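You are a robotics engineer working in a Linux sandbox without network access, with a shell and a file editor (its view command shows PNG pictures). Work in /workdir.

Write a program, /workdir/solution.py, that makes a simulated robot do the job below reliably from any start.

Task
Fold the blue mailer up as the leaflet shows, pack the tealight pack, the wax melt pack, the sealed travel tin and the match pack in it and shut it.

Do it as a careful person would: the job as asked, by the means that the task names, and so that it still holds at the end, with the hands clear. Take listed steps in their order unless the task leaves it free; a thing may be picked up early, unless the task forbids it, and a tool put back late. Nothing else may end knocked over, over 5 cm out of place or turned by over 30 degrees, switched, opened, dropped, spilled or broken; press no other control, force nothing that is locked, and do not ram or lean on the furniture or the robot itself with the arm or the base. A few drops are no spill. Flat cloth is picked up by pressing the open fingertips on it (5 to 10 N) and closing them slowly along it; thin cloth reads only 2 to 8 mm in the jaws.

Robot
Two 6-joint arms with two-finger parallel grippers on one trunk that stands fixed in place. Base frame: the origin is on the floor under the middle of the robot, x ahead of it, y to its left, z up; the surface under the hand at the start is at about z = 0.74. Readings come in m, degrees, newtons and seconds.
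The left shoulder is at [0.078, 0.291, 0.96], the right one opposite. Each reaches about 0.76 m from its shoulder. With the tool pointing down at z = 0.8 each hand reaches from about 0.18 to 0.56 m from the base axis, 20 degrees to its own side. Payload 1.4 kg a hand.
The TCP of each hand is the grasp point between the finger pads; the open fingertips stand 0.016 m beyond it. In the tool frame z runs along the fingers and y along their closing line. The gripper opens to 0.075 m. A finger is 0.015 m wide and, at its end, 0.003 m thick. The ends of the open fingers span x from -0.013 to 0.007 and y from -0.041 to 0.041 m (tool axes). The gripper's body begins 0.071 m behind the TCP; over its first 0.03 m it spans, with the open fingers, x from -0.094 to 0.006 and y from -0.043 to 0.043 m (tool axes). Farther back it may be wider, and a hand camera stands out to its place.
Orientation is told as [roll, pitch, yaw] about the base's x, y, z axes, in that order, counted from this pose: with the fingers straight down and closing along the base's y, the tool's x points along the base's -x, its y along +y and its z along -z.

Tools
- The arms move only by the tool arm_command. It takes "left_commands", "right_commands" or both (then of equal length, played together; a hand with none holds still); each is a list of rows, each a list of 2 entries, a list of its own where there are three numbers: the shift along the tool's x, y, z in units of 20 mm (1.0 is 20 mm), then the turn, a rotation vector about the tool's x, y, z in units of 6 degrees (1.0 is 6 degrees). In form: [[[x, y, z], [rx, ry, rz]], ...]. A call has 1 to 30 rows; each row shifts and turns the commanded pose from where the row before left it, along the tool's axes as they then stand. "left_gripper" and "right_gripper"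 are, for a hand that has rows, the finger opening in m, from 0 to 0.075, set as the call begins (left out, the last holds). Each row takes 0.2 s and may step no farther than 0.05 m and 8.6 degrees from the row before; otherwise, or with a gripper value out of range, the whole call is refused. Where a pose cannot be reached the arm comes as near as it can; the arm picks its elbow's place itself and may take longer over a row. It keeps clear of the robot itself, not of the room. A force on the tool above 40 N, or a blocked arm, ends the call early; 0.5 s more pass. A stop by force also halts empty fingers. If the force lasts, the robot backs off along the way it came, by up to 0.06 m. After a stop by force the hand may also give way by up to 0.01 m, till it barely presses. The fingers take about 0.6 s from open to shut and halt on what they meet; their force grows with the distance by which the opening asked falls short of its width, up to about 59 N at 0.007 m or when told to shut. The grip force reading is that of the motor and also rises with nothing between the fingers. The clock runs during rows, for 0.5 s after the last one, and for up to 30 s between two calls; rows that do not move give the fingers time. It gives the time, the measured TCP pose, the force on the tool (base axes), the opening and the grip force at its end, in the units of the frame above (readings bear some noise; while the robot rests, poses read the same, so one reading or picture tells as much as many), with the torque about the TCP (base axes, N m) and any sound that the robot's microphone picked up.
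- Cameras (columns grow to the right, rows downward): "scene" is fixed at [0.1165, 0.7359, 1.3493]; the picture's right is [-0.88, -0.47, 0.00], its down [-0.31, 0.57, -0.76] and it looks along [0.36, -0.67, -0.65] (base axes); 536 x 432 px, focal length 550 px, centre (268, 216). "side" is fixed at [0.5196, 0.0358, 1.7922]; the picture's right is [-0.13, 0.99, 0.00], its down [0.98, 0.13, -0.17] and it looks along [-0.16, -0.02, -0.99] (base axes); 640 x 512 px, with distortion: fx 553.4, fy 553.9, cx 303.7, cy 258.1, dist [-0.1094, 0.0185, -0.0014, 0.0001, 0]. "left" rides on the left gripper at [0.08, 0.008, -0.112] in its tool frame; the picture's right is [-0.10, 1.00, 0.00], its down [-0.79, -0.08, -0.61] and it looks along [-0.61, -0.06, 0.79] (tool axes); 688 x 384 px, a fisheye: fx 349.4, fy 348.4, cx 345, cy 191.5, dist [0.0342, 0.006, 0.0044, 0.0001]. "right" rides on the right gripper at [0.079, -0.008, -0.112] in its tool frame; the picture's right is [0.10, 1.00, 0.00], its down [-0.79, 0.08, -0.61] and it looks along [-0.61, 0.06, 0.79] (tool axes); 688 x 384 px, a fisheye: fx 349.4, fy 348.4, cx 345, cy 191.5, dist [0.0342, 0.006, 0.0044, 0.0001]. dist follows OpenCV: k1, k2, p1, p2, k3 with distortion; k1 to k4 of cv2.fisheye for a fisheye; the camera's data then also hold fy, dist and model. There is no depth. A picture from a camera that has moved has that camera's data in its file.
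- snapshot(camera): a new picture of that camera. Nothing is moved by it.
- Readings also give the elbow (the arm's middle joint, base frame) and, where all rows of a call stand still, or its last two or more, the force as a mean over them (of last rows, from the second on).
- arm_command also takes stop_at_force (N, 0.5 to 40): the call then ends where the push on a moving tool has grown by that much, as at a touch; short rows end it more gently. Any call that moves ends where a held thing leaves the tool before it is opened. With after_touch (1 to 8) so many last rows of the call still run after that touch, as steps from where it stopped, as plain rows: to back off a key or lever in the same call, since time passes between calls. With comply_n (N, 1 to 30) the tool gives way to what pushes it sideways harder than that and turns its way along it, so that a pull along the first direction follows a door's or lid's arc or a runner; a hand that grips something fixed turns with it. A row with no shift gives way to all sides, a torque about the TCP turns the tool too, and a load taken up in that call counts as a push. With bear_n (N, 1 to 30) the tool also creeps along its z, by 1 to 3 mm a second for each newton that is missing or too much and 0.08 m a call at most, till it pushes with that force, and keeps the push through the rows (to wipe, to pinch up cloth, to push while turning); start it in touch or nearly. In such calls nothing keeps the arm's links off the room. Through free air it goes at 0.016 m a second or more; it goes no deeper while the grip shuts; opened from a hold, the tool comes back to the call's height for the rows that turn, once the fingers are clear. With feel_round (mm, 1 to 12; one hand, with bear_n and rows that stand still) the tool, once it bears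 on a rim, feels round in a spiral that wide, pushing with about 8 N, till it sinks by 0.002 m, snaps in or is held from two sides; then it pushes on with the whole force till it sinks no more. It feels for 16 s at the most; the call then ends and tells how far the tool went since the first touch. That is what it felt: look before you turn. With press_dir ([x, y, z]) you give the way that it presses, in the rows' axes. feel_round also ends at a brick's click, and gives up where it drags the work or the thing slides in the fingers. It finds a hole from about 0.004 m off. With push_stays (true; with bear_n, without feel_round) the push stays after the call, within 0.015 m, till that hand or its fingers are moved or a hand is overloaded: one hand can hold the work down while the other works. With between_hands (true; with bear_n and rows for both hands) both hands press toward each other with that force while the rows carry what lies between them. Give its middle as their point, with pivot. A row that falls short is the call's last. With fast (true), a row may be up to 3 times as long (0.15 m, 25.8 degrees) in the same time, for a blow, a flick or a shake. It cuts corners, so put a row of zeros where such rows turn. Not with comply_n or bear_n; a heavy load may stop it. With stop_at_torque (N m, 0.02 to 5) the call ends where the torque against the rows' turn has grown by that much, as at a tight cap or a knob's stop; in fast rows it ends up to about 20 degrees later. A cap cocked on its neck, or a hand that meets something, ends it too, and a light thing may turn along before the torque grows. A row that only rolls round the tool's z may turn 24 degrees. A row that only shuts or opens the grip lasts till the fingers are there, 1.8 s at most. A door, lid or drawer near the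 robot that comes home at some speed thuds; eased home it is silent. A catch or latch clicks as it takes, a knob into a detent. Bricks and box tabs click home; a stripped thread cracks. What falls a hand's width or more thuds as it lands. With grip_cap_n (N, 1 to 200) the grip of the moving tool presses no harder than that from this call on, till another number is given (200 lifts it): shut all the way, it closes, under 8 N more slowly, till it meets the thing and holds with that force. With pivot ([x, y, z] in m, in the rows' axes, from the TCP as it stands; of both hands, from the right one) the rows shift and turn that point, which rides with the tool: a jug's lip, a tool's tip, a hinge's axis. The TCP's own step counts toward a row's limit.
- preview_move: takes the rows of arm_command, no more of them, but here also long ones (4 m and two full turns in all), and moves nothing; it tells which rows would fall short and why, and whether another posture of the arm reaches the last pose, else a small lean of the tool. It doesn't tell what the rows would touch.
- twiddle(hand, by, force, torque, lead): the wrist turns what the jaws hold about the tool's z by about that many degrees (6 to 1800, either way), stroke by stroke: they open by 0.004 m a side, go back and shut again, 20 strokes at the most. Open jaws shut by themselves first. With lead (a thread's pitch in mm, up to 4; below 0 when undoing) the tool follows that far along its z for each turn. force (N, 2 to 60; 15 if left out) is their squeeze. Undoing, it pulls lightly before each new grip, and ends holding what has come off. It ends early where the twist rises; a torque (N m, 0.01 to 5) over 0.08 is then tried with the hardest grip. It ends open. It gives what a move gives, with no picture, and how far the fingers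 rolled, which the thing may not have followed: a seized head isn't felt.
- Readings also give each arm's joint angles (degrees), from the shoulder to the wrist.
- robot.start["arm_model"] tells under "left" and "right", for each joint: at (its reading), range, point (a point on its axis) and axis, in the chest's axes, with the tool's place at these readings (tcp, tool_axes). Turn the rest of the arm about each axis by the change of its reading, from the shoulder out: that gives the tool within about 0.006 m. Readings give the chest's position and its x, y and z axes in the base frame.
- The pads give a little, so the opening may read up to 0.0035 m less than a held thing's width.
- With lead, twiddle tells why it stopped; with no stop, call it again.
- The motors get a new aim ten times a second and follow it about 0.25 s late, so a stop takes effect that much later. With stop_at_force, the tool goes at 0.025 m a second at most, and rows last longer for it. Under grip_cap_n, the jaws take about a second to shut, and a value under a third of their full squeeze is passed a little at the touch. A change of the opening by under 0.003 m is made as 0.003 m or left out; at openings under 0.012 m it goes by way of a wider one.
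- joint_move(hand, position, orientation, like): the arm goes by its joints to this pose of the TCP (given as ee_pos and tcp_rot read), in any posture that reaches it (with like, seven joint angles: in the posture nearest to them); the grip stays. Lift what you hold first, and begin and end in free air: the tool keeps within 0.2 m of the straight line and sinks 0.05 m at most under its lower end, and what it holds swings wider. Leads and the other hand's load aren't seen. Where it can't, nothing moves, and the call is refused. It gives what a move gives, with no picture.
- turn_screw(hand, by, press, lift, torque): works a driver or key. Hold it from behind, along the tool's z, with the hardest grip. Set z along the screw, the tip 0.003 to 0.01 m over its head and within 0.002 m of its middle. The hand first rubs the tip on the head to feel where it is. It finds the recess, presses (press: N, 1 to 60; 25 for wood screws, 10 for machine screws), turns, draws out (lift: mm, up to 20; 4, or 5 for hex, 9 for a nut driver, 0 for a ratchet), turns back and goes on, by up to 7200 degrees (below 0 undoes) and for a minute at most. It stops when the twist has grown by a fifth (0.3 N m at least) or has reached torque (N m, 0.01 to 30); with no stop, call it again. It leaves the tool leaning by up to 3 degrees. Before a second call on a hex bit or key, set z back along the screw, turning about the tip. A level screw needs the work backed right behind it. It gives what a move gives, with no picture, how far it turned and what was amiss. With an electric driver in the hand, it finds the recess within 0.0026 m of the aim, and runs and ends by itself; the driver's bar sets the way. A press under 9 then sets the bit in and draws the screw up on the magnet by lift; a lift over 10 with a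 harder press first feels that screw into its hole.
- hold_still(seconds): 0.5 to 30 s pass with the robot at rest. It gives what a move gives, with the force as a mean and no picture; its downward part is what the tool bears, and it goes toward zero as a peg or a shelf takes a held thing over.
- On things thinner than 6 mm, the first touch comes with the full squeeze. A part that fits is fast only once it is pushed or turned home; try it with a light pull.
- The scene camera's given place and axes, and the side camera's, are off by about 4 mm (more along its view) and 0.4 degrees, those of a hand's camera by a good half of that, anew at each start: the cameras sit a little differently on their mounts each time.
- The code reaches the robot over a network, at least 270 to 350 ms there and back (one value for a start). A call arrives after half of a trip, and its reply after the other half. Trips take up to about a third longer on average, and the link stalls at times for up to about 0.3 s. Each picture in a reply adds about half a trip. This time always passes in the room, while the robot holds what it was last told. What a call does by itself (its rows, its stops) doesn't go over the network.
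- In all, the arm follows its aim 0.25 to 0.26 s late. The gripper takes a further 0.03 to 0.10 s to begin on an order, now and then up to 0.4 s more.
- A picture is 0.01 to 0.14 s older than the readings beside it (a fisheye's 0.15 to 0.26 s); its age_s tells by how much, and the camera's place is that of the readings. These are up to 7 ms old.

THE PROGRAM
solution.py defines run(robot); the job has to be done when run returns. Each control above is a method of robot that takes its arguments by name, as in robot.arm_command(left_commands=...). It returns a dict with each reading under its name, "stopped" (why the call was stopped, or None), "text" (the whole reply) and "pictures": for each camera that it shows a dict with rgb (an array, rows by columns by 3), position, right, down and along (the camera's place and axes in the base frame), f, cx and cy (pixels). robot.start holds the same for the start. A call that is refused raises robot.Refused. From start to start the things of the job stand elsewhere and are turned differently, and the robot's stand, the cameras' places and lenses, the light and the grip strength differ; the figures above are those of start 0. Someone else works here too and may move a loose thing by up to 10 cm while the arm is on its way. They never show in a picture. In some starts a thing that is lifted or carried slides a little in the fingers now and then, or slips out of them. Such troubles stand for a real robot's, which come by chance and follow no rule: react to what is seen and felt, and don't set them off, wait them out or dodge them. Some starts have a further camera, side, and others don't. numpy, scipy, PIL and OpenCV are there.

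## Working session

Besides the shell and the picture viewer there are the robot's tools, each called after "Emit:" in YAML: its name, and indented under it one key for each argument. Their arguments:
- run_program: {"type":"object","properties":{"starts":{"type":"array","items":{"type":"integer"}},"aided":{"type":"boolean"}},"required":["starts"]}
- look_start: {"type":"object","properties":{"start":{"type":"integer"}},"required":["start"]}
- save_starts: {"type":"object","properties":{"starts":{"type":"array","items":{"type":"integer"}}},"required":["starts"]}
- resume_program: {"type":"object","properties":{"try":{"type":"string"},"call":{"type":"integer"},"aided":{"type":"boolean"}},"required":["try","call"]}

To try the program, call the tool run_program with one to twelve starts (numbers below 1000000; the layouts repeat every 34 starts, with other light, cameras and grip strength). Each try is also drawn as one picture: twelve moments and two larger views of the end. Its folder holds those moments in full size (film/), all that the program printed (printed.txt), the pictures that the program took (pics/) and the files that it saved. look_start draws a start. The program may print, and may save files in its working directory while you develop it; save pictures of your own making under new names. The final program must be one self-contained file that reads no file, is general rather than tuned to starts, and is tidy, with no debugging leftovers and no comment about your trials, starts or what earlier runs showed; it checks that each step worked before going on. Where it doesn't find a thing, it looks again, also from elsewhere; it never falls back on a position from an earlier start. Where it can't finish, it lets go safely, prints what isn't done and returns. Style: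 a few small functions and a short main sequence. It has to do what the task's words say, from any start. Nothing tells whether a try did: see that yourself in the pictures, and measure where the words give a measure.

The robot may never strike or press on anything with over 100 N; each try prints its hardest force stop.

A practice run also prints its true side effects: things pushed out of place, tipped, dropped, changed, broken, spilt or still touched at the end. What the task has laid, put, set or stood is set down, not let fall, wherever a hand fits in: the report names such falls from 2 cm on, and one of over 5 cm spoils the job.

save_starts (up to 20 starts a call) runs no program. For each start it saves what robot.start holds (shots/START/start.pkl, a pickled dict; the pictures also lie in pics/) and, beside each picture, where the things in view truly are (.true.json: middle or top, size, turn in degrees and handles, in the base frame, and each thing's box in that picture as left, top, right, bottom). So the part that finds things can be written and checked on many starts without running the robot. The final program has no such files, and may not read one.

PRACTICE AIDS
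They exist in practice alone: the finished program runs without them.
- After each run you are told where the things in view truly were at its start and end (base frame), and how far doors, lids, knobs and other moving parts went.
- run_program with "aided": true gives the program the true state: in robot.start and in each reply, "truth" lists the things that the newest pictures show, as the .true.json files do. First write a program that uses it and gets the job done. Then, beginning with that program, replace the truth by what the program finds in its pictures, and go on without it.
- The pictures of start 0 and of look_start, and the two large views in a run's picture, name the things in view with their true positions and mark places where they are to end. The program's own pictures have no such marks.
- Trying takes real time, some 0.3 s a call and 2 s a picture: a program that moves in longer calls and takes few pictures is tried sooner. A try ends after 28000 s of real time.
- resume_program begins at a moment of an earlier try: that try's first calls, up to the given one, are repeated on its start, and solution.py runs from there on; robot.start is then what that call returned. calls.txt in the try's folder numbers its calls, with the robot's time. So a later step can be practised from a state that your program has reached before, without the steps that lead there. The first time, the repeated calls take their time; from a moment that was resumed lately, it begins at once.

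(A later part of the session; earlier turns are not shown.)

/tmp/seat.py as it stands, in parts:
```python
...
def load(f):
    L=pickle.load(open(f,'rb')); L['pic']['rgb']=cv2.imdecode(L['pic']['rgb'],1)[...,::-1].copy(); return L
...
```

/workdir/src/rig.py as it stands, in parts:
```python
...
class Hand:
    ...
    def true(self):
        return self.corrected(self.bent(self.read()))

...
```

```bash
cd /workdir && cat src/fold.py src/rig.py
```

```text
from rig import *

X, Y, Z = np.eye(3)
SIGN = {'L': -1, 'R': 1}
OTHER = {'L': 'R', 'R': 'L'}
PARK = {'L': pose([0.28, 0.33, 0.93], DOWN), 'R': pose([0.28, -0.33, 0.93], DOWN)}
TIP = np.array([0.001, 0.0, 0.0153])
TRAVEL = dict(step=0.035, deg=8)
HAND_BOXES = np.array([((-28, -45, -4), (8, 45, 17)), ((-50, -53, -28), (8, 53, -4)), ((-72, -60, -50), (8, 60, -28)),
                       ((-94, -66, -200), (8, 66, -50)), ((0, -20, -138), (102, 20, -105))]) / 1000


def aim(spin=0, out=0, back=0):
    """A hand's axes in the mailer's frame: fingers down and closing along x, camera in front;
    then spun about z, and its body leant toward +y (back) and +x (out)."""
    return turn(Y, out) @ turn(X, -back) @ turn(Z, spin) @ np.array([[0, -1, 0], [-1, 0, 0], [0, 0, -1.0]])


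def raised(T, mm):
    return pose(mm / 1000 * Z) @ T


class Arc:
    """The way of a fingertip that rides at a point of a panel while a crease turns."""

    def __init__(self, job, crease, point, axes, panel=None, pad=0, **bent):
        self.job, self.crease, self.point, self.axes, self.pad = job, crease, point, axes, pad
        self.panel, self.bent = panel or crease, bent

    def at(self, angle):
        return self.job.on_panel(self.panel, self.point, **self.bent, **{self.crease: angle})

    def spoke(self, angle):
        return (self.at(angle) - self.at(angle + 180)) / 2

    def spot(self, angle, across=0.0, along=0.0, shift=(0, 0, 0)):
        force = across * unit(self.spoke(angle + 90)) - along * unit(self.spoke(angle))
        axes = self.axes(angle) if callable(self.axes) else self.axes
        return self.job.spot(self.at(angle) + shift, axes, self.pad, force)

    def felt(self, near):
        """The angle at which the fingertip stands, and how hard it turns the panel."""
        tip, force = self.job.feel(self.job.worker, self.pad)
        d = tip - self.at(near) + self.spoke(near)
        angle = near + np.degrees(np.arctan2(d @ self.spoke(near + 90), d @ self.spoke(near)))
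        return angle, force @ unit(self.spoke(angle + 90))


class Job:
    """Two-handed work in the mailer's frame (mm), which may be mirrored in x."""

    def __init__(self, rig):
        self.rig, self.belief, self.holding, self.braced = rig, rig.belief, None, False
        self.items, self.room, self.carried = {}, None, None
        self.rolled, self.latched, self.packed, self.folded = set(), set(), set(), set()
        self.sides('R')

    def sides(self, worker, mirror=None):
        self.worker, self.helper, self.mirror = worker, OTHER[worker], mirror or SIGN[worker]

    def frame(self):
        return self.belief.place() @ np.diag([self.mirror, 1, 1, 1])

    def name(self, panel):
        """The panel's full name; of a pair, the one on the +x side."""
        return panel if panel in PANELS else panel + 'LR'[self.mirror > 0]

    def angle(self, panel):
        return self.belief.angles()[self.name(panel)]

    def expect(self, spread=3.0, **angles):
        for panel, angle in angles.items():
            self.belief.reset(self.name(panel), angle, spread)

    def doubt(self, spread, *panels):
        for panel in panels:
            self.belief.loosen(self.name(panel), spread)

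    def on_panel(self, panel, point, **bent):
        angles = {**self.belief.angles(), **{self.name(k): v for k, v in bent.items()}}
        flip = np.array([self.mirror, 1, 1])
        return flip * apply(panel_pose(self.name(panel), angles), flip * point / 1000) * 1000

    def tip(self, pad):
        """A point of the fingertips in the tool's frame: pad is its offset along the closing line, or (toward the camera, that)."""
        x, y = pad if isinstance(pad, tuple) else (0, pad)
        return TIP + np.array([x, self.mirror * y, 0]) / 1000

    def spot(self, point, axes, pad=0, force=(0, 0, 0)):
        """Pose, force and contact point of a hand whose fingertip is at point."""
        M = self.frame()
        P, R = apply(M, np.divide(point, 1000)), M[:3, :3] @ axes @ np.diag([1, self.mirror, 1])
        return pose(P - R @ self.tip(pad), R), M[:3, :3] @ force, P

    def feel(self, side, pad=0):
        """A fingertip's place and push."""
        hand, back = self.rig.hands[side], np.linalg.inv(self.frame())
        return apply(back @ hand.true(), self.tip(pad)) * 1000, back[:3, :3] @ hand.push()

    def lag(self, spot):
        """How far the working hand has stayed from a spot."""
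        return apart(self.rig.hands[self.worker].true(), spot[0])[0] * 1000

    def help(self, spots, grip=None, **options):
        self.rig.move(**{self.helper: spots}, grip=None if grip is None else {self.helper: grip}, **options)

    def work(self, spots, grip=None, **options):
        """Moves the working hand, while a holding hand takes up its push."""
        paths = {self.worker: spots}
        if self.holding:
            T, press, P = self.holding
            if self.braced:
                paths[self.helper] = [(T, press, P, -force, point) for _, force, point in spots]
            else:
                extra = [0.5 * F * (1, 1, 0) + max(0, np.linalg.norm([*F[:2], max(F[2], 0)]) + 0.6 * min(F[2], 0)) * Z for _, F, _ in spots]
                paths[self.helper] = [(T, press - more, P) for more in extra]
        self.rig.move(**paths, grip=None if grip is None else {self.worker: grip}, **options)

    def hover(self, point, axes, grip):
        """Brings the helping hand to a point by the mailer, and follows if a look shows that to have moved."""
        for _ in range(3):
            goal = self.spot(point, axes)[0]
            far = apart(self.rig.hands[self.helper].true(), goal)[0] > 0.2
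            self.help(self.way_round(self.helper, goal) if far else [goal], grip=grip, **TRAVEL)
            self.look(0.006)
            if apart(goal, self.spot(point, axes)[0])[0] < 0.018:
                return

    def hold(self, point, axes, press=7, above=70):
        """Pins the mailer to the table with the helping hand's closed fingertips."""
        p = np.array([*point, 4.0])
        self.hover(p + above * Z, axes, 0)
        self.holding = self.spot(p, axes, force=-press * Z)
        self.help([self.spot(p + 10 * Z, axes), self.spot(p, axes), self.holding], step=0.012)

    def pinch(self, point, axes, above=60):
        """Takes the front wall from above with the helping hand, whose jaws open the wider the farther it leans out."""
        self.hover(np.add(point, above * Z), axes, 40)
        lean = np.clip(6 * self.rig.mishaps - 60 - self.on_panel('front', (0, -116, 0))[1], 0, 34)
        self.help([self.spot(np.add(point, (0, -lean / 2, up)), axes) for up in (above, 0)], grip=40 + lean, step=0.015)
        self.holding = self.spot(point, axes)
        self.help([self.holding], grip=0, wait=3)
        self.check_pinch(self.helper, 'front')
        self.expect(front=90)

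    def check_pinch(self, side, panel):
        if not 1.2 < self.rig.hands[side].opening() < 4:
            self.doubt(10, panel)
            raise Failed('the %s is not between the fingers' % panel)

    def bear(self, press):
        """Presses the pinched mailer down."""
        T, _, P = self.holding
        self.holding = T, -press * Z, P
        self.help([T, self.holding], step=0.012)

    def heel(self, degrees):
        """Lifts the pinched mailer's +x side, about the far end of its other side flap."""
        M, foot, R = self.frame(), -0.2 * X, turn(Y, -degrees)
        self.help([self.holding[0], M @ pose(foot - R @ foot, R) @ np.linalg.inv(M) @ self.holding[0]], step=0.012)

    def let_go(self, above=70, grip=None):
        T, self.holding, self.braced = self.holding[0], None, False
        if grip:
            self.help([T], step=0.012)
            self.help([T], grip=grip, wait=2)
        self.help([T, raised(T, above)], step=0.015)

    def sweep(self, arc, start, end, across, along=0.0, stride=20, limit=26):
        """Turns a panel along an arc, pushing as hard as it proves to need."""
        aimed = reached = start
        for _ in range(int((end - start) / stride) + 14):
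            goal = min(end, aimed + stride, reached + stride + 5)
            self.work([arc.spot(a, across, along) for a in np.linspace(aimed, goal, 2 + int(abs(goal - aimed) / 15))[1:]], step=0.008)
            aimed = goal
            reached, felt = arc.felt(aimed)
            self.expect(**{arc.crease: reached})
            if aimed == end and (reached > end - 1.5 or across == limit):
                break
            across = min(limit, max(felt, across + 0.2 * np.radians(aimed - reached) * np.linalg.norm(arc.spoke(aimed))))
        if reached < end - 16:
            raise Failed('the %s does not fold' % arc.crease)

    def look(self, moved=0.003, cameras=('left', 'right', 'scene')):
        """Corrects the belief by pictures, and seeks farther if the mailer is not where it was thought to be."""
        views = [self.rig.view(camera) for camera in cameras]
        for hand in NAME.values():
            self.belief.loosen(hand, [0] * 6 + [0.001] * 3 + [0.003] * 3)
        belief, fits = self.belief, []
        before = belief.x, belief.cov
        for spread in (moved, 0.035, 0.015):
            belief.x, belief.cov = before[0].copy(), before[1].copy()
            if len(fits) == 2:
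                place = find_mailer([view(belief.x) for _, view in views], belief.angles())
                belief.reset('place', belief.get('place') if place is None else place, 0.001)
            belief.loosen('place', (spread, spread, min(8 * spread, 0.2)))
            matched = belief.update(views)
            fits.append((belief.agreement(views) - 0.03 * len(fits), belief.x, belief.cov))
            if not moved or (matched > 60 and fits[-1][0] > 0.88):
                break
        agreement, belief.x, belief.cov = max(fits, key=lambda fit: fit[0])
        if agreement < 0.7:
            raise Failed('the mailer does not look as it should')
        return views

    def clearances(self, poses):
        """How far an open hand keeps from the standing parts of the mailer, at each of the poses."""
        rim = carried(self.belief.frames()[RIM_PANEL], RIM_POINT)
        points = np.vstack([rim, (rim + [rim[RIM_PANEL == k].mean(0) for k in RIM_PANEL]) / 2])
        points = points[points[:, 2] > TABLE + 0.015]
        local = np.array([apply(np.linalg.inv(T), points) for T in poses])[:, :, None]
        return np.linalg.norm(local - np.clip(local, HAND_BOXES[:, 0], HAND_BOXES[:, 1]), axis=3).min((1, 2), initial=1.0)

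    def way_round(self, side, T):
        """A hand's way to T through free air, which swings out to its own side, goes over the top or passes in front where the mailer is in between."""
        def wide(A):
            return pose(-SIGN[side] * max(0, 0.28 + SIGN[side] * A[1, 3]) * Y) @ A

        def high(A):
            return pose(max(0, 1.02 - A[2, 3]) * Z) @ A

        def near(A):
            return pose([min(0, 0.25 - A[0, 3]), 0, max(0, 0.95 - A[2, 3])]) @ A

        def along(way):
            return [blend(A, B, s) for A, B in zip([start] + way, way) for s in np.linspace(0, 1, 2 + int(max(np.divide(apart(A, B), (0.015, 15)))))]
        hand = self.rig.hands[side]
        start = hand.true()
        ways = [[T], [wide(start), T], [wide(T), T], [wide(start), wide(T), T]]
        ways += [[by(start), by(T), T] for by in (high, near) if hand.reaches(by(start)) and hand.reaches(by(T))]
        ways.sort(key=lambda way: np.sum(np.maximum(0, 0.04 - self.clearances(along(way))) ** 2) + 2e-4 * len(way))
        return next((way for way in ways if all(hand.kin.ik(A)[1] > 0 for A in along(way)[1:-1])), ways[0])

    def fly(self, goals, grip=None):
        self.rig.move(**{side: self.way_round(side, T) for side, T in goals.items()}, grip=None if grip is None else dict.fromkeys(goals, grip), **TRAVEL)

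    def park(self, sides='LR'):
        self.fly({side: PARK[side] for side in sides})

    def withdraw(self):
        """Lets go of everything, draws both hands back along their fingers and parks them."""
        self.holding, self.braced, self.carried = None, False, None
        busy = [side for side in (self.worker, self.helper) if apart(self.rig.hands[side].read(), PARK[side])[0] > 0.06]
        for side in busy:
            hand = self.rig.hands[side]
            T = hand.read()
            back = T @ pose(-0.07 * Z)
            for path, options in (([T], {}), ([T], dict(grip={side: hand.opening() + 18}, grip_cap_n=200)), ([back, raised(back, np.clip(980 - 1000 * back[2, 3], 0, 60))], {})):
                with suppress(Failed):
                    self.rig.send({side: path}, step=0.012, wait=2, **options)
        for side in (self.worker, self.helper):
            with suppress(Failed):
                self.park(side)
            self.rig.jump(side, PARK[side])
from see import *

SPRING = np.array([80, 80, 80, 10, 10, 10.0])
FLEX = np.array([0.31, 0.07, 0.03, 0.04, 0.1, 0.11])
APEX = np.array([[0.007, -0.0385, 0.0133], [0.007, 0.0385, 0.0133]])
HULL = np.array([(x, y, z) for x in (-94, 7) for y in (-45, 45) for z in (-71, -100)] + [(x, y, z) for x in (70, 102) for y in (-20, 20) for z in (-105, -135)]) / 1000
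OPEN_HULL = np.vstack([HULL, [(x, y, -0.055) for x in (-0.08, 0.007) for y in (-0.067, 0.067)]])
FINGER = np.array([(x, y, z) for z, slant, thick in ((17, -7, 3), (-30, -52, 17), (-75, -94, 32)) for x in (slant, 8) for y in (-1, thick)])
BULK = np.array([(x, y, z) for z, half in ((17, 45), (-60, 100), (-280, 100)) for x in (-half, half) for y in (-half, half)]) / 1000
NAME = {'L': 'left', 'R': 'right'}
FOLDS = list(PANELS)


class Failed(Exception):
    """A step has not worked."""


class Belief:
    """A Gaussian over the arms' and cameras' errors, the mailer's place and its fold angles."""
    ARM = [0.05] * 6 + [0.004] * 3 + [0.008] * 3
    CAMERA = [0.004, 0.004, 0.007] + [0.007] * 3
    PARTS = dict(place=[0.02, 0.02, 0.1], **{name: [0.05] for name in FOLDS},
                 left=ARM, right=ARM, scene=CAMERA, side=CAMERA, jitter=[0.0006] * 3 + [0.002] * 3)
    COARSE = np.array([0.005, 0.005, 0.04] + [3.5] * len(FOLDS) + [0.03] * 42)

    def __init__(self):
        ends = np.cumsum([len(v) for v in self.PARTS.values()])
        self.index = {k: np.arange(e - len(v), e) for (k, v), e in zip(self.PARTS.items(), ends)}
        self.x = np.zeros(ends[-1])
        self.cov = np.diag(np.concatenate(list(self.PARTS.values())) ** 2)

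    def get(self, name, x=None):
        return (self.x if x is None else x)[self.index[name]]

    def reset(self, name, value, spread):
        i = self.index[name]
        self.x[i], self.cov[i], self.cov[:, i] = value, 0, 0
        self.cov[i, i] = np.square(spread)

    def loosen(self, name, spread):
        i = self.index[name]
        self.cov[i, i] += np.square(spread)

    def place(self, x=None):
        return lying(self.get('place', x))

    def angles(self, x=None):
        return {name: float(self.get(name, x)[0]) for name in FOLDS}

    def frames(self, x=None):
        return frames_of(self.place(x), self.angles(x))

    def settle(self, views, free, spread):
        """A coarse fit, by silhouettes, of what is too uncertain for its edges to be found."""
        maps, steps = [card_map(view(self.x)) for _, view in views], np.eye(len(self.x))[free] * spread

        def score(z):
            x = self.x + z @ steps
            frames = self.frames(x)
            return sum(cover(view(x), shown, frames) for (_, view), shown in zip(views, maps)) / 40 - z @ z / 2
        z = np.zeros(len(free))
        for way in np.eye(len(free)):
            z = max((z + way * v for v in np.linspace(-3, 3, 13)), key=score)
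        return self.x + climb(score, z, np.full(len(free), 0.4), 2)[1] @ steps

    def update(self, views, reaches=(14, 8, 4, 2)):
        """Fits the belief to views: (camera, function from the state to the posed picture). Gives the count of matched edge points."""
        self.reset('jitter', 0, self.PARTS['jitter'])
        sigma = np.sqrt(np.diag(self.cov))
        parts = {camera for camera, _ in views} | {'jitter', 'place'} | {f for f in FOLDS if sigma[self.index[f]] > 0.1}
        active = np.sort(np.concatenate([self.index[k] for k in parts]))
        prior = np.linalg.inv(self.cov / np.outer(sigma, sigma))
        alone = sigma / np.sqrt(np.diag(prior))
        free = active[alone[active] > self.COARSE[active]]
        x = self.settle(views, free, alone) if len(free) else self.x.copy()
        for reach in reaches:
            frames = self.frames(x)
            found = [(view, find_edges(view(x), frames, reach)) for _, view in views]
            found = [(view, e) for view, e in found if e]
            if not found:
                return 0

            def misfit(x):
                frames = self.frames(x)
                return np.concatenate([edge_misfit(view(x), frames, e) for view, e in found])
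            r0, x0 = misfit(x), x.copy()
            J = np.zeros((len(r0), len(x)))
            for i in active:
                J[:, i] = (misfit(x + np.eye(len(x))[i] * sigma[i] * 0.01) - r0) * 100
            for scale in np.geomspace(reach / 2, max(0.5, reach / 8), 8):
                r = r0 + J @ ((x - x0) / sigma)
                w = 0.25 / (1 + (r / scale) ** 2) ** 2 / max(1, scale) ** 2
                H = J.T @ (J * w[:, None]) + prior
                x = x - sigma * np.linalg.solve(H, J.T @ (w * r) + prior @ ((x - self.x) / sigma))
        self.x, self.cov = x, np.linalg.inv(H) * np.outer(sigma, sigma)
        return int((abs(misfit(x)) < 1.2).sum())

    def agreement(self, views):
        """The share of the mailer's silhouette that shows blue, less the share that shows the table."""
        pics, frames = [view(self.x) for _, view in views], self.frames()
        maps = [card_map(pic) for pic in pics]
        return sum(cover(p, m, frames) for p, m in zip(pics, maps)) / (sum(cover(p, abs(m), frames) for p, m in zip(pics, maps)) + 1)


class Hand:
    """One arm: turns true poses and forces into commands, and readings into true poses and forces."""

    def __init__(self, rig, side):
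        start = rig.robot.start
        self.rig, self.name = rig, NAME[side]
        self.kin = Kin(start['arm_model'][self.name], np.array(start['chest position']))
        self.cmd = self.read()
        self.mount = np.linalg.inv(self.cmd) @ camera_pose(start['pictures'][self.name])
        self.shift = np.zeros(3)

    def reading(self, key):
        return self.rig.last[self.name + '_' + key]

    def opening(self):
        return self.reading('grip_width') * 1000

    def read(self):
        return pose(self.reading('ee_pos'), rpy(*self.reading('tcp_rot')))

    def solve(self, T):
        q, room = self.kin.ik(T, np.radians(self.reading('joint angles'))[[0, 1, 3, 4, 5, 6]])
        if room < -20 and apart(self.kin.fk(q)[0], T)[0] > 0.004:
            raise Failed('the %s hand cannot reach that far' % self.name)
        return q

    def reaches(self, T, hull=OPEN_HULL, spare=0.0):
        """Whether the arm can stand at T, with some room to its joints' ends, to its full stretch and to the robot's body."""
        spare += 0.006 * self.rig.mishaps
        hull, farther = apply(T, hull) - spare, pose((0.015 + spare) * unit(T[:3, 3] - self.kin.point[0])) @ T
        return ((hull[:, 0] > 0.175) | (hull[:, 2] > 0.888)).all() and self.kin.ik(T)[1] > 8 and self.kin.ik(farther)[1] > 0

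    def bent(self, read):
        q = self.solve(read)
        return q + FLEX * (q - self.solve(self.cmd))

    def corrected(self, q, x=None):
        e = self.rig.belief.get(self.name, x)
        T = self.kin.fk(q + e[:6])[0]
        return pose(T[:3, 3] + e[6:9], cv2.Rodrigues(e[9:])[0] @ T[:3, :3])

    def true(self):
        return self.corrected(self.bent(self.read()))

    def command(self, T, *loads):
        """The command under which the tool stands at T while it exerts the loads: force, point, force, point ..."""
        e = self.rig.belief.get(self.name)
        q = self.solve(pose(T[:3, 3] - e[6:9], cv2.Rodrigues(-e[9:])[0] @ T[:3, :3]))
        wrench = sum((np.r_[force, np.cross(point - T[:3, 3], force)] for force, point in zip(loads[::2], loads[1::2])), np.zeros(6))
        sprung = self.kin.jac(q)[1].T @ wrench / SPRING
        sprung /= max(1, np.degrees(abs(sprung).max()) / 12.3)
        return self.kin.fk(q - e[:6] + (1 + FLEX) * sprung)[0]

    def push(self):
        """The force that the fingertips exert, from how far the joints are sprung."""
        q = self.solve(self.read())
        T, J = self.kin.jac(q)
        A = J[:3].T + np.cross(J[3:].T, T[:3, :3] @ [0, 0, 0.015])
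        return np.linalg.lstsq(A / SPRING[:, None], self.solve(self.cmd) - q, rcond=None)[0]

    def camera(self):
        """The hand camera's pose, counted from where the fingertips have been seen to be."""
        return pose(-self.shift) @ self.mount

    def view(self, pic):
        q = self.bent(camera_pose(pic) @ np.linalg.inv(self.mount))
        pic = dict(pic, robot=[project(posed(pic, self.camera()), (FINGER + (0, self.opening() / 2, 0)) * (1, s, 1) / 1000) for s in (-1, 1)])
        return lambda x: posed(pic, self.corrected(q, x) @ twist(self.rig.belief.get('jitter', x)) @ self.camera())

    def tip_shift(self, pic):
        """Where the open fingertips stand in the hand camera's picture, as a shift of the tool."""
        pic = posed(pic, self.mount)
        tips = [find_tip(pic, uv) for uv in project(pic, APEX)]
        if any(t is None for t in tips):
            return None
        fit = least_squares(lambda m: (project(pic, APEX + m / 1000) - tips).ravel(), np.zeros(3))
        return fit.x / 1000 if abs(fit.fun).max() < 1.5 else None


class Rig:
    """Both arms and the cameras."""

    def __init__(self, robot):
        self.robot, self.last, self.belief = robot, robot.start, Belief()
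        self.clicks = self.mishaps = 0
        self.hands = {side: Hand(self, side) for side in 'LR'}
        self.fixed = [camera for camera in ('scene', 'side') if camera in robot.start['pictures']]

    def play(self, ways, grip, options):
        """One call along commanded poses. If card or an item slips from the jaws, it goes on from there."""
        call = dict(options)
        for side, way in ways.items():
            steps = [np.linalg.inv(A) @ B for A, B in zip([self.hands[side].cmd] + way, way)]
            call[NAME[side] + '_commands'] = [[(D[:3, 3] / 0.02).tolist(), (np.degrees(rotvec(D[:3, :3])) / 6).tolist()] for D in steps]
            if side in grip:
                call[NAME[side] + '_gripper'] = float(np.clip(grip[side] / 1000, 0, 0.075))
        self.last = self.robot.arm_command(**call)
        stopped = self.last['stopped']
        self.clicks += sum(line.count('click') for line in self.last['text'].split('\n') if line.startswith('heard'))
        short = [side for side in ways if NAME[side] + ' hand out of reach' in self.last['text']]
        for side, way in ways.items():
            self.hands[side].cmd = self.hands[side].read() if stopped or side in short else way[-1]
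        if stopped and 'left the tool' in stopped:
            row = int(re.search(r'\d+', stopped).group())
            self.send({side: way[row - 1:] for side, way in ways.items()}, grip=grip)
        elif stopped or short:
            raise Failed(stopped or 'a hand could not get to its place')

    def send(self, paths, step=0.02, deg=6.0, grip=None, wait=0, **options):
        """Plays the commanded poses of both hands together, in rows of at most step and deg; grip is in mm."""
        grip = grip or {}
        paths = {h: [self.hands[h].cmd] + paths.get(h, []) for h in {*paths, *grip}}
        n = max(2, *map(len, paths.values()))
        paths = {h: p + p[-1:] * (n - len(p)) for h, p in paths.items()}
        ways = {h: [] for h in paths}
        for i in range(1, n):
            gaps = [apart(p[i - 1], p[i]) for p in paths.values()]
            k = max(1, *(int(np.ceil(max(d / step, a / deg) - 1e-6)) for d, a in gaps))
            for h, p in paths.items():
                ways[h] += [blend(p[i - 1], p[i], (j + 1) / k) for j in range(k)]
        ways = {h: w + w[-1:] * wait for h, w in ways.items()}
        for first in range(0, max(map(len, ways.values())), 30):
            self.play({h: way[first:first + 30] for h, way in ways.items()}, grip, options)

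    def move(self, **options):
        """Moves the hands (L=, R=) through true poses; a tuple adds the force to push with there."""
        paths = {h: options.pop(h) for h in 'LR' if h in options}
        paths = {h: p if isinstance(p, list) else [p] for h, p in paths.items()}
        self.send({h: [self.hands[h].command(*(a if isinstance(a, tuple) else (a,))) for a in p] for h, p in paths.items()}, **options)

    def pause(self, seconds):
        self.last = self.robot.hold_still(seconds=seconds)

    def jump(self, side, T):
        """Goes to T by the joints, which also puts an end to any doubt about the commanded pose."""
        hand = self.hands[side]
        angles = Rot.from_matrix(T[:3, :3] @ DOWN).as_euler('xyz', degrees=True)
        self.last = self.robot.joint_move(hand=hand.name, position=T[:3, 3].tolist(), orientation=angles.tolist())
        hand.cmd = hand.read() if self.last['stopped'] else T

    def view(self, camera):
        pic = self.robot.snapshot(camera=camera)['pictures'][camera]
        for hand in self.hands.values():
            if hand.name == camera:
                return camera, hand.view(pic)
        pic = dict(pic, robot=[project(pic, apply(hand.true(), BULK)) for hand in self.hands.values()])
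        return camera, lambda x: posed(pic, camera_pose(pic) @ twist(self.belief.get(camera, x)))
```

```bash
cd /workdir; cat src/dev.py; ls runs/087_start108; ls runs/087_start108/pics | wc -l; cat runs/087_start108/printed.txt
```

```text
from main import *
import pickle, time, sys, traceback, glob
np.set_printoptions(precision=4, suppress=True, linewidth=200)
SHORT = {'front wall': 'front', 'back wall': 'back', 'lid': 'lid', 'tuck flap': 'tuck'}
for _s, _n in (('L', 'left'), ('R', 'right')):
    for _k, _v in {'front ear': 'fear', 'back ear': 'bear', 'outer wall': 'outer', 'wall top': 'top', 'inner wall': 'inner', 'lid wing': 'wing'}.items():
        SHORT[_n + ' ' + _k] = _v + _s
class DEV:
    n = 0; calls = 0; truth = {}; fresh = {}; seen = {}; job = None; file = None; matched = 0; stop = None; resume = None; start = None; peeks = (); experiment = None; call = None; retry = False; cams = ('scene',)
def caller():
    f, o = sys._getframe(1), []
    while f:
        n = f.f_code.co_name
        if n not in ('work', 'help', 'move', 'send', 'play', 'run', 'dev_run', 'go', '<listcomp>', '<lambda>', 'view', 'arm_command', 'snapshot', 'look', 'joint_move', 'odd') and not n.startswith('dev_'):
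            o.append(n)
        f = f.f_back
        if len(o) == 2 or f is None or f.f_code.co_name == 'dev_run': break
    return '/'.join(o[::-1])
def log(*a):
    print('%6.1f c%d' % (DEV.job.rig.last['clock'] if DEV.job else 0, DEV.calls), *a, file=DEV.file, flush=True)
class Spy:
    def __init__(s, robot): s.robot, s.start, s.Refused = robot, robot.start, robot.Refused
    def odd(s, r):
        DEV.calls += 1
        odd = [l for l in r['text'].split('\n') if not l.startswith(('clock', 'left_', 'right_', 'chest', 'stopped')) and 'joints allow' not in l and 'stops so far' not in l]
        if odd or r['stopped']: log('!!', caller(), r['stopped'] or '', *odd)
        return r
    def arm_command(s, **k): return s.odd(s.robot.arm_command(**k))
    def joint_move(s, **k): log('joint_move'); return s.odd(s.robot.joint_move(**k))
    def hold_still(s, **k): return s.odd(s.robot.hold_still(**k))
    def snapshot(s, camera):
        r = s.robot.snapshot(camera=camera); DEV.n += 1; DEV.calls += 1
        now = {t['name']: t for t in r.get('truth') or []}; DEV.truth.update(now); DEV.fresh.update(now)
        pic, rig = r['pictures'][camera], DEV.job.rig
        hand = next((h for h in rig.hands.values() if h.name == camera), None)
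        p = hand.view(pic)(rig.belief.x) if hand else pic
        pickle.dump(dict(tag=caller(), cam=camera, pic=dict(p, rgb=cv2.imencode('.png', pic['rgb'][..., ::-1], [cv2.IMWRITE_PNG_COMPRESSION, 1])[1]), raw={k: v for k, v in pic.items() if k != 'rgb'},
                         q=hand and hand.bent(camera_pose(pic) @ np.linalg.inv(hand.mount)), truth=r.get('truth'), true={h: H.true() for h, H in rig.hands.items()},
                         w={h: H.reading('grip_width') for h, H in rig.hands.items()}, x=rig.belief.x.copy(), cov=rig.belief.cov.copy(), clock=rig.last['clock']), open('log_%03d.pkl' % DEV.n, 'wb'))
        return r
def true_angles(T): return {SHORT[k[12:]]: t['now'] for k, t in T.items() if k[12:] in SHORT and 'now' in t}
def versus(job, everything=False):
    B, T = job.belief, DEV.fresh; DEV.fresh = {}; A, p = true_angles(T), B.get('place')
    o = 'at %.0f %.0f %.0f' % (p[0] * 1000, p[1] * 1000, np.degrees(p[2]))
    if 'blue mailer' in T:
        m = T['blue mailer']; o += ' err %.0f %.0f %.0f' % (*(p[:2] - m['centre'][:2]) * 1000, (np.degrees(p[2]) - m['yaw'] + 180) % 360 - 180) + (' TILT%s' % m['tilt'] if m['tilt'] > 1 else '')
    for f, v in B.angles().items():
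        t = A.get(f, v)
        if (f in A or everything > 1) and ((abs(t - v) > 4 and everything != 1) or abs(t - DEV.seen.get(f, 0)) > 2.5 or (everything > 1 and abs(t) > 2)):
            o += ' %s=%.0f(%s)' % (f, v, '%.0f' % t if f in A else '?'); DEV.seen[f] = t
    return o
def wrap(owner, name, after):
    plain = owner[name] if isinstance(owner, dict) else getattr(owner, name)
    def dev_hook(*a, **k):
        t = time.process_time(); r = plain(*a, **k); after(r, time.process_time() - t, *a, **k); return r
    if isinstance(owner, dict): owner[name] = dev_hook
    else: setattr(owner, name, dev_hook)
def dev_update(r, t, B, views, *a):
    DEV.matched = r
    if caller().split('/')[-1] in ('calibrate', 'seek_mailer'): log('#%d' % DEV.n, caller(), 'n%d ag%.2f' % (r, B.agreement(views)), versus(DEV.job))
def dev_look(r, t, job, *a, **k): log('#%d LOOK' % DEV.n, caller(), 'n%d ag%.2f' % (DEV.matched, job.belief.agreement(r)), versus(job), '%.1fs' % t)
def dev_move(r, t, rig, **k):
    job, o = DEV.job, ''
    for h in 'LR':
        if h in k:
            p, F = job.feel(h); g = k[h][-1] if isinstance(k[h], list) else k[h]; g = g[0] if isinstance(g, tuple) else g
            e = np.linalg.inv(job.frame())[:3, :3] @ (apply(rig.hands[h].true(), TIP) - apply(g, TIP)) * 1000
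            o += ' | %s %.0f %.0f %.0f e %.0f %.0f %.0f F %.1f %.1f %.1f w%.1f' % (h, *p, *e, *F, rig.hands[h].opening())
    log(' ', caller(), o); save_state(job, None)
    if caller().split('/')[-1] in DEV.peeks: peek(job, cams=DEV.cams)
def dev_note(r, t, job, views, names, *a):
    o = ''
    for n in names:
        T = DEV.fresh.get(n); p = job.items.get(n)
        o += ' | %s ' % n[:6] + ('%.0f %.0f %.0f' % (p[0] * 1000, p[1] * 1000, np.degrees(p[2])) if n in r else 'unseen')
        if T: o += ' err %.0f %.0f %.0f' % (*(p[:2] - T['centre'][:2]) * 1000, (np.degrees(p[2]) - T['yaw'] + 90) % 180 - 90) if n in r else ' (in view at %s)' % T['centre']
    DEV.fresh = {}; log('#%d ITEM' % DEV.n, caller(), o)
def dev_felt(r, t, arc, near):
    if arc.axes is not None: log('    felt %s %.0f>%.1f T%.1f' % (arc.crease, near, *r))
def dev_wedge(r, t, job): log('    wedge lid %.0f tuck %.0f' % r)
wrap(globals(), 'felt_lid', dev_wedge)
def dev_pause(r, t, rig, s):
    if 'pause' in DEV.peeks: peek(DEV.job, 'paused', DEV.cams)
wrap(Rig, 'pause', dev_pause); wrap(Belief, 'update', dev_update); wrap(Job, 'look', dev_look); wrap(Rig, 'move', dev_move); wrap(globals(), 'note_items', dev_note); wrap(Arc, 'felt', dev_felt)
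def dev_withdraw(job, plain=Job.withdraw):
    why = str(sys.exc_info()[1])[:70]; log('!! WITHDRAW', why); print('retry at %.0f c%d:' % (job.rig.last['clock'], DEV.calls), why); peek(job, 'failed', ('scene',)); plain(job)
Job.withdraw = dev_withdraw
def peek(job, tag='', cams=('scene', 'left', 'right')):
    for c in cams: job.rig.view(c)
    o = versus(job, 2 if tag in ('end', 'failed') else 1); log('#%d PEEK' % DEV.n, tag, o); return o
def save_state(job, k):
    rig = job.rig
    S = dict(k=k, clock=rig.last['clock'], calls=DEV.calls, x=rig.belief.x, cov=rig.belief.cov, fixed=rig.fixed, job={a: b for a, b in job.__dict__.items() if a not in ('rig', 'belief', 'room')}, room=job.room and job.room.__dict__,
             ee=np.r_[rig.last['left_ee_pos'], rig.last['right_ee_pos']], H={h: (H.cmd, H.mount, H.shift, H.kin.__dict__) for h, H in rig.hands.items()})
    if k: pickle.dump(S, open('state_%s_c%d.pkl' % (k, DEV.calls), 'wb'))
    else:
        with open('states.pkl', 'ab') as f: pickle.dump(S, f)
def stream(f):
    with open(f, 'rb') as f:
        while f.peek(1): yield pickle.load(f)
def upgrade(x, cov):
    if len(x) < len(Belief().x):
        x, cov = np.insert(x, 3, 0), np.insert(np.insert(cov, 3, 0, 0), 3, 0, 1); cov[3, 3] = 0.0025
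    return x, cov
def load_state(robot):
    ee = np.r_[robot.start['left_ee_pos'], robot.start['right_ee_pos']]
    files = glob.glob('/workdir/runs/%s*/%s' % (DEV.resume or '', 'states.pkl' if DEV.experiment else 'state_*_c*.pkl'))
    S = min((S for f in files for S in stream(f)), key=lambda S: abs(S['clock'] - robot.start['clock']) * 0.0002 + abs(ee - S['ee']).sum() if DEV.call is None else abs(S['calls'] - DEV.call))
    rig = Rig.__new__(Rig); rig.robot, rig.last, rig.belief, rig.fixed, rig.clicks, rig.hands, rig.mishaps = robot, robot.start, Belief(), S['fixed'], 0, {}, 0
    rig.belief.x, rig.belief.cov = upgrade(S['x'], S['cov'])
    for h, (cmd, mount, shift, kin) in S['H'].items():
        H = rig.hands[h] = Hand.__new__(Hand); H.rig, H.name, H.cmd, H.mount, H.shift = rig, NAME[h], cmd, mount, shift
        H.kin = Kin.__new__(Kin); H.kin.__dict__.update(kin)
    job = Job(rig); job.__dict__.update(S['job']); job.room = Room.__new__(Room); job.room.__dict__.update(S['room']); DEV.calls = S['calls']
    print('resumed', S['k'], S['calls'], 'clock', S['clock'], robot.start['clock'], 'ee off %.4f' % abs(ee - S['ee']).max())
    return job, S['k'] and [s.__name__ for s in STEPS].index(S['k'])
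def dev_run(robot):
    DEV.file = open('log.txt', 'w'); robot = Spy(robot)
    job, first = load_state(robot) if robot.start['clock'] > 1 else (Job(Rig(robot)), 0)
    DEV.job = job; steps = [DEV.experiment] if DEV.experiment and robot.start['clock'] > 1 else STEPS[first:]
    for step in steps:
        if step in STEPS[1:]: save_state(job, step.__name__)
        log('=====', step.__name__)
        try:
            attempt(job, step) if DEV.retry else step(job)
        except (Failed, robot.Refused) as why:
            log('FAILED', why); print('FAILED in', step.__name__, 'at', job.rig.last['clock'], str(why)[:90]); peek(job, 'failed'); return
        except Exception:
            print(traceback.format_exc()[-900:]); log(traceback.format_exc()); return
        if step.__name__ == DEV.stop: break
    if step in STEPS[:-1]: save_state(job, STEPS[STEPS.index(step) + 1].__name__)
    print('END', job.rig.last['clock']); peek(job, 'end')
run = dev_run
calls.txt
film
film.png
pics
printed.txt
solution.py
256
Stopped: the sealed travel tin does not get into the mailer. Not done: pack items, fold flaps, shut lid.
```

```bash
cd /workdir && cat src/turn.py && cat src/blank.py | head -70
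```

```text
from items import *

SHOULDER = {'L': np.array([0.078, 0.291, TABLE]), 'R': np.array([0.078, -0.291, TABLE])}
POSTURES = (0, 0.06, 0.87, 0, 0, 0), (0.06, 0, 0.84, 30, -15, -20), (-0.03, 0.12, 0.83, 40, 0, 20), \
    (0.03, 0.02, 0.85, 10, -25, 60), (-0.04, 0, 0.86, 0, 5, 90), (0.05, 0.12, 0.82, 15, -10, 40)
NEARER, FACING = np.array([0.392, 0, -np.pi / 2]), np.array([0.42, 0, -np.pi / 2])
LEAST_DEPTH = 0.56
EAR_FRONT, EAR_BACK, TUCK_SIDE, NOTCH = ((150, -64), (1, -1)), ((150, 64), (1, 1)), ((84, 231), (4, 3)), ((0, -111), (0, -1))


class Room:
    """Where there is room to work, judged from how the things lie at the start."""

    def __init__(self, place, items):
        rim, spots = apply(lying(place), RIM_POINT), np.array(list(items.values()))
        self.near, self.far = min(rim[:, 0].min(), spots[:, 0].min() - 0.02), max(rim[:, 0].max() + 0.008, LEAST_DEPTH)
        self.left, self.right = max(0.305, spots[:, 1].max()), min(-0.305, spots[:, 1].min())
        lid_left = np.cos(place[2]) > 0
        self.sideways = np.array([min(0.39, self.far - 0.219), -0.06 if lid_left else 0.06, np.radians(-8 if lid_left else -172)])

    def admits(self, T):
        """Whether a hand at T keeps off the slope of the leaflet's stand."""
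        x, y, z = apply(T, HULL).T
        return ((x < self.far - 0.005 + 0.58 * (z - TABLE)) | (abs(y) > 0.33)).all()


def seek_mailer(job):
    for x, y in ((0.28, 0.33), (0.25, 0.15), (0.3, 0.45)):
        job.rig.move(**{s: pose([x, -SIGN[s] * y, 0.95], turn(Z, SIGN[s] * 100 * y) @ DOWN) for s in 'LR'}, grip=dict(L=75, R=75), **TRAVEL)
        views = [job.rig.view(camera) for camera in (*job.rig.fixed, 'left', 'right')]
        place = find_mailer([view(job.belief.x) for _, view in views], {})
        if place is not None:
            job.belief.reset('place', place, (0.015, 0.015, 0.06))
            job.belief.update(views[:-2])
            return
    raise Failed('the mailer is nowhere to be seen')


def calibrate(job, side):
    """Learns an arm's errors from pictures of its fingertips and the flat blank."""
    hand, s, views, shifts = job.rig.hands[side], -SIGN[side], [], []
    x, y, _ = job.belief.get('place')
    for dx, dy, z, lean, pitch, spin in POSTURES:
        T = pose([np.clip(x, 0.38, 0.45) + dx, np.clip(y, -0.07, 0.07) + s * dy, z], turn(X, -s * lean) @ turn(Y, pitch) @ turn(Z, -s * spin) @ DOWN)
        if hand.reaches(T):
            job.rig.move(**{side: T}, wait=1, **TRAVEL)
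            pic = job.rig.robot.snapshot(camera=hand.name)['pictures'][hand.name]
            views.append(hand.view(pic))
            shifts.append(hand.tip_shift(pic))
    hand.shift = np.median([shift for shift in shifts if shift is not None and abs(shift).max() < 0.009] or [hand.shift], 0)
    for view in views:
        job.belief.update([(hand.name, view)], (24, 12, 6, 3, 2))
    job.rig.move(**{side: PARK[side]}, **TRAVEL)


def survey(job):
    seek_mailer(job)
    for side in 'LR':
        calibrate(job, side)
    seek_items(job, ITEMS)
    job.room = Room(job.belief.get('place'), job.items)


def route(job, goal):
    """Places on the mailer's way to goal that keep it off the leaflet's stand."""
    start = job.belief.get('place')
    change = goal - start
    change[2] = (change[2] + np.pi) % (2 * np.pi) - np.pi
    rim = carried(frames_of(np.eye(4), job.belief.angles())[RIM_PANEL], RIM_POINT)
    way = [start + s * change for s in np.linspace(0, 1, 2 + int(max(abs(change / (0.015, 0.015, 0.08)))))]
    return [start] + [place - X * max(0, apply(lying(place), rim[rim[:, 2] < 0.06])[:, 0].max() - job.room.far) for place in way[1:]]


def work_space(job, turning=False):
    """Discs (x, y, radius) that the mailer and the fingers will sweep."""
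    room = job.room
    discs = [(*FACING[:2], 0.2)] + [(FACING[0] + dx, dy, 0.06) for dx in (-0.05, 0.03) for dy in (-0.21, 0.21)]
    if turning:
        way = route(job, room.sideways)
        discs += [(*p[:2], 0.008) for place in way[1:] for p in apply(lying(place), RIM_POINT[::2])]
        discs += [(*place[:2], 0.19) for place in way] + [(*apply(lying(room.sideways), (0, 0.27, 0))[:2], 0.06)]
        swing = np.linspace(room.sideways, NEARER, 10)
        discs += [(*apply(lying(place), (x, y, 0))[:2], 0.04) for place in swing for x in (-0.195, 0.195) for y in (-0.04, 0.04)]
    return np.array(discs)


def finger_at(side, P):
    """A hand with its closed fingertips at P, leant as the reach asks."""
    out = (P - SHOULDER[side]) * (1, 1, 0)
    R = turn(np.cross(Z, out), -np.interp(np.linalg.norm(out), (0.4, 0.62), (0, 40))) @ turn(Z, SIGN[side] * 80) @ DOWN
    return pose(P - R @ TIP, R)


def nook_pairs(place):
    """Pairs of opposite inside corners of the blank, as (point, way out) for the left and the right hand."""
    for first, second in ((EAR_FRONT, EAR_BACK), (EAR_FRONT, TUCK_SIDE), (NOTCH, TUCK_SIDE)):
        for s in (1, -1):
            pair = [(np.array([side * x, y, 0]) / 1000, unit([side * u, v, 0])) for side, ((x, y), (u, v)) in ((s, first), (-s, second))]
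            yield dict(zip('RL', sorted(pair, key=lambda nook: apply(lying(place), nook[0])[1])))


def leads(job, nooks, way):
    """How many places of the way the fingertips can lead the blank through in these corners."""
    for k, place in enumerate(way):
        tips = {side: apply(lying(place), nooks[side][0]) for side in 'LR'}
        if tips['L'][1] < tips['R'][1] + 0.08 or not all(
                P[0] > job.room.near + 0.005 and job.rig.hands[side].reaches(finger_at(side, P), HULL) for side, P in tips.items()):
            return k
    return len(way)


def lead_blank(job, nooks, goal):
    """Sets a fingertip in each of two corners of the blank and leads it over the table toward goal."""
    def tips(place, out=0.0, up=0.0):
        return {side: apply(lying(place), point + out * way_out + up * Z) for side, (point, way_out) in nooks.items()}

    def spots(place, out=0.0, up=0.0, squeeze=0.0, down=0.0, coming=None):
        at = tips(place, out, up)
        drag = {side: 0 if coming is None else 0.6 * down * unit(P - tips(coming)[side]) for side, P in at.items()}
        return {side: (finger_at(side, P), squeeze * unit(at[OTHER[side]] - P) - down * Z + drag[side], P) for side, P in at.items()}

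    def go(stages, **options):
        job.rig.move(**{side: [stage[side] for stage in stages] for side in 'LR'}, **options)
    above = spots(job.belief.get('place'), 0.014, 0.06)
    if any(apart(job.rig.hands[side].true(), above[side][0])[0] > 0.15 for side in 'LR'):
        job.park()
    go([above], grip=dict(L=0, R=0), **TRAVEL)
    job.look(0.006)
    way = route(job, goal)
    way = way[:leads(job, nooks, way)]
    if len(way) > 1:
        go([spots(way[0], 0.014, 0.02), spots(way[0], 0.014), spots(way[0], 0.012, 0, 0, 4), spots(way[0], 0, 0, 3.5, 4)], step=0.01)
        for k in range(0, len(way) - 1, 4):
            end = way[k:k + 5][-1]
            go([spots(place, 0, 0, 3, 3.5, coming) for coming, place in zip(way[k:], way[k + 1:k + 5])], step=0.01)
            if max(np.linalg.norm(apply(job.rig.hands[side].true(), TIP) - P) for side, P in tips(end).items()) > 0.03:
                break
        go([spots(end, 0.003, 0, 0, 2), spots(end, 0.012, 0.006), spots(end, 0.014, 0.06)], step=0.015)
        job.belief.reset('place', end, (0.008, 0.008, 0.06))
        job.look()


def turn_blank(job):
    """Lays the flat blank with its lid to one side, where both hands can get at its walls."""
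    goal = job.room.sideways
    for _ in range(9):
        way = route(job, goal)
        if (abs(way[-1] - way[0]) < (0.014, 0.02, 0.1)).all():
            return
        lead_blank(job, max(nook_pairs(way[0]), key=lambda nooks: leads(job, nooks, way)), goal)
    raise Failed('the blank does not turn')


def lay_out(job):
    clear_table(job, work_space(job, True))
    turn_blank(job)
from base import *

TABLE = 0.74
CARD = 0.0025
TIN = 'sealed travel tin'
ITEMS = {'tealight pack': (82, 42, 19), 'wax melt pack': (75, 40, 18), TIN: (50, 50, 21), 'match pack': (56, 36, 17)}


def mirrored(points):
    return points + [(-x, y) for x, y in points[::-1]]


def build_panels():
    """name -> (parent, point on the crease, its axis, outline) in mm, in the flat blank's frame; the base tips about its back edge."""
    X, Y = np.array([1.0, 0, 0]), np.array([0, 1.0, 0])
    panels = {
        'base': (None, (0, 59), -X, mirrored([(93, -59), (93, 59)])),
        'front': ('base', (0, -59), -X, mirrored([(0, -106), (6, -108), (9, -112), (10, -116.5), (90, -116.5), (90, -59)])),
        'back': ('base', (0, 59), X, mirrored([(90, 59), (90, 117)])),
        'lid': ('back', (0, 117), X, mirrored([(82, 117), (82, 231.4)])),
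        'tuck': ('lid', (0, 231.4), X, mirrored([(77.5, 231.4), (77.5, 264), (75, 273), (69, 280), (60, 283)])),
    }
    ear = [(90, 62), (140, 62), (145, 66), (145, 98), (121, 112), (90, 115)]
    for side, s in (('L', -1), ('R', 1)):
        parts = {
            'outer': ('base', 93.2, [(93.2, -59.5), (151.2, -59.5), (151.2, 59.5), (93.2, 59.5)]),
            'top': ('outer' + side, 151.2, [(151.2, -55.5), (158, -55.5), (158, 55.5), (151.2, 55.5)]),
            'inner': ('top' + side, 158, [(158, -55.5), (214, -52.5), (214, 52.5), (158, 55.5)]),
            'fear': ('front', 90, [(x, -y) for x, y in ear[::-1]]),
            'bear': ('back', 90, ear),
            'wing': ('lid', 82, [(82, 120), (92, 122), (103, 129), (113, 139), (122, 152), (131, 168), (131, 207), (82, 225)]),
        }
        for name, (parent, x, outline) in parts.items():
            panels[name + side] = (parent, (s * x, 0), -s * Y, [(s * u, v) for u, v in outline][::s])
    return panels


PANELS = build_panels()


def crease_pose(name, angle):
    _, point, axis, _ = PANELS[name]
    R, p = turn(axis, angle), np.array([*point, CARD * 500]) / 1000
    return pose(p - R @ p, R)


def panel_pose(name, angles):
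    parent = PANELS[name][0]
    return (panel_pose(parent, angles) if parent else np.eye(4)) @ crease_pose(name, angles[name])


def panel_poses(angles):
    poses = {}
    for name, (parent, *_) in PANELS.items():
        poses[name] = poses.get(parent, np.eye(4)) @ crease_pose(name, angles.get(name, 0.0))
    return poses
```

```bash
cd /workdir && ls runs/087_start108/pics | tr '\n' ' ' | cut -c1-5000; python3 - <<'P'
import json,glob
for f in sorted(glob.glob('shots/6/*.true.json')+glob.glob('shots/6/pics/*.true.json'))[:1]:
    for t in json.load(open(f)):
        if 'now' not in t: print({k:v for k,v in t.items() if k in('name','centre','yaw','size')})
P
```

```text
000_left.json 000_left.png 000_right.json 000_right.png 000_scene.json 000_scene.png 000_side.json 000_side.png 002_scene.json 002_scene.png 003_side.json 003_side.png 004_left.json 004_left.png 005_right.json 005_right.png 008_left.json 008_left.png 010_left.json 010_left.png 013_left.json 013_left.png 015_left.json 015_left.png 018_left.json 018_left.png 020_left.json 020_left.png 024_right.json 024_right.png 027_right.json 027_right.png 029_right.json 029_right.png 032_right.json 032_right.png 034_right.json 034_right.png 037_right.json 037_right.png 041_left.json 041_left.png 042_right.json 042_right.png 044_left.json 044_left.png 045_right.json 045_right.png 048_left.json 048_left.png 049_right.json 049_right.png 051_right.json 051_right.png 054_right.json 054_right.png 065_right.json 065_right.png 069_right.json 069_right.png 075_left.json 075_left.png 076_right.json 076_right.png 077_scene.json 077_scene.png 085_left.json 085_left.png 086_right.json 086_right.png 087_scene.json 087_scene.png 091_left.json 091_left.png 092_right.json 092_right.png 093_scene.json 093_scene.png 101_left.json 101_left.png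 102_right.json 102_right.png 103_scene.json 103_scene.png 105_left.json 105_left.png 106_right.json 106_right.png 107_scene.json 107_scene.png 134_left.json 134_left.png 135_right.json 135_right.png 136_scene.json 136_scene.png 145_left.json 145_left.png 146_right.json 146_right.png 147_scene.json 147_scene.png 163_left.json 163_left.png 164_right.json 164_right.png 165_scene.json 165_scene.png 168_left.json 168_left.png 169_right.json 169_right.png 170_scene.json 170_scene.png 178_left.json 178_left.png 179_right.json 179_right.png 180_scene.json 180_scene.png 183_left.json 183_left.png 184_right.json 184_right.png 185_scene.json 185_scene.png 203_left.json 203_left.png 204_right.json 204_right.png 205_scene.json 205_scene.png 214_left.json 214_left.png 215_right.json 215_right.png 216_scene.json 216_scene.png 222_left.json 222_left.png 223_right.json 223_right.png 224_scene.json 224_scene.png 240_left.json 240_left.png 241_right.json 241_right.png 242_scene.json 242_scene.png 250_left.json 250_left.png 251_right.json 251_right.png 252_scene.json 252_scene.png 255_left.json 255_left.png 256_right.json 256_right.png 257_scene.json 257_scene.png 261_left.json 261_left.png 262_right.json 262_right.png 263_scene.json 263_scene.png 269_left.json 269_left.png 270_right.json 270_right.png 271_scene.json 271_scene.png 288_left.json 288_left.png 289_right.json 289_right.png 290_scene.json 290_scene.png 296_left.json 296_left.png 297_right.json 297_right.png 298_scene.json 298_scene.png 307_left.json 307_left.png 308_right.json 308_right.png 309_scene.json 309_scene.png 326_left.json 326_left.png 327_right.json 327_right.png 328_scene.json 328_scene.png 333_left.json 333_left.png 334_right.json 334_right.png 335_scene.json 335_scene.png 338_left.json 338_left.png 345_left.json 345_left.png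 346_scene.json 346_scene.png 354_left.json 354_left.png 358_left.json 358_left.png 366_left.json 366_left.png 367_scene.json 367_scene.png 375_left.json 375_left.png 385_left.json 385_left.png 386_right.json 386_right.png 387_scene.json 387_scene.png 388_side.json 388_side.png 391_left.json 391_left.png 392_right.json 392_right.png 393_scene.json 393_scene.png 400_left.json 400_left.png 401_right.json 401_right.png 402_scene.json 402_scene.png 411_left.json 411_left.png 412_right.json 412_right.png 413_scene.json 413_scene.png 414_side.json 414_side.png 423_left.json 423_left.png 424_right.json 424_right.png 425_scene.json 425_scene.png 426_side.json 426_side.png Traceback (most recent call last):
  File "<stdin>", line 4, in <module>
AttributeError: 'str' object has no attribute 'items'
```

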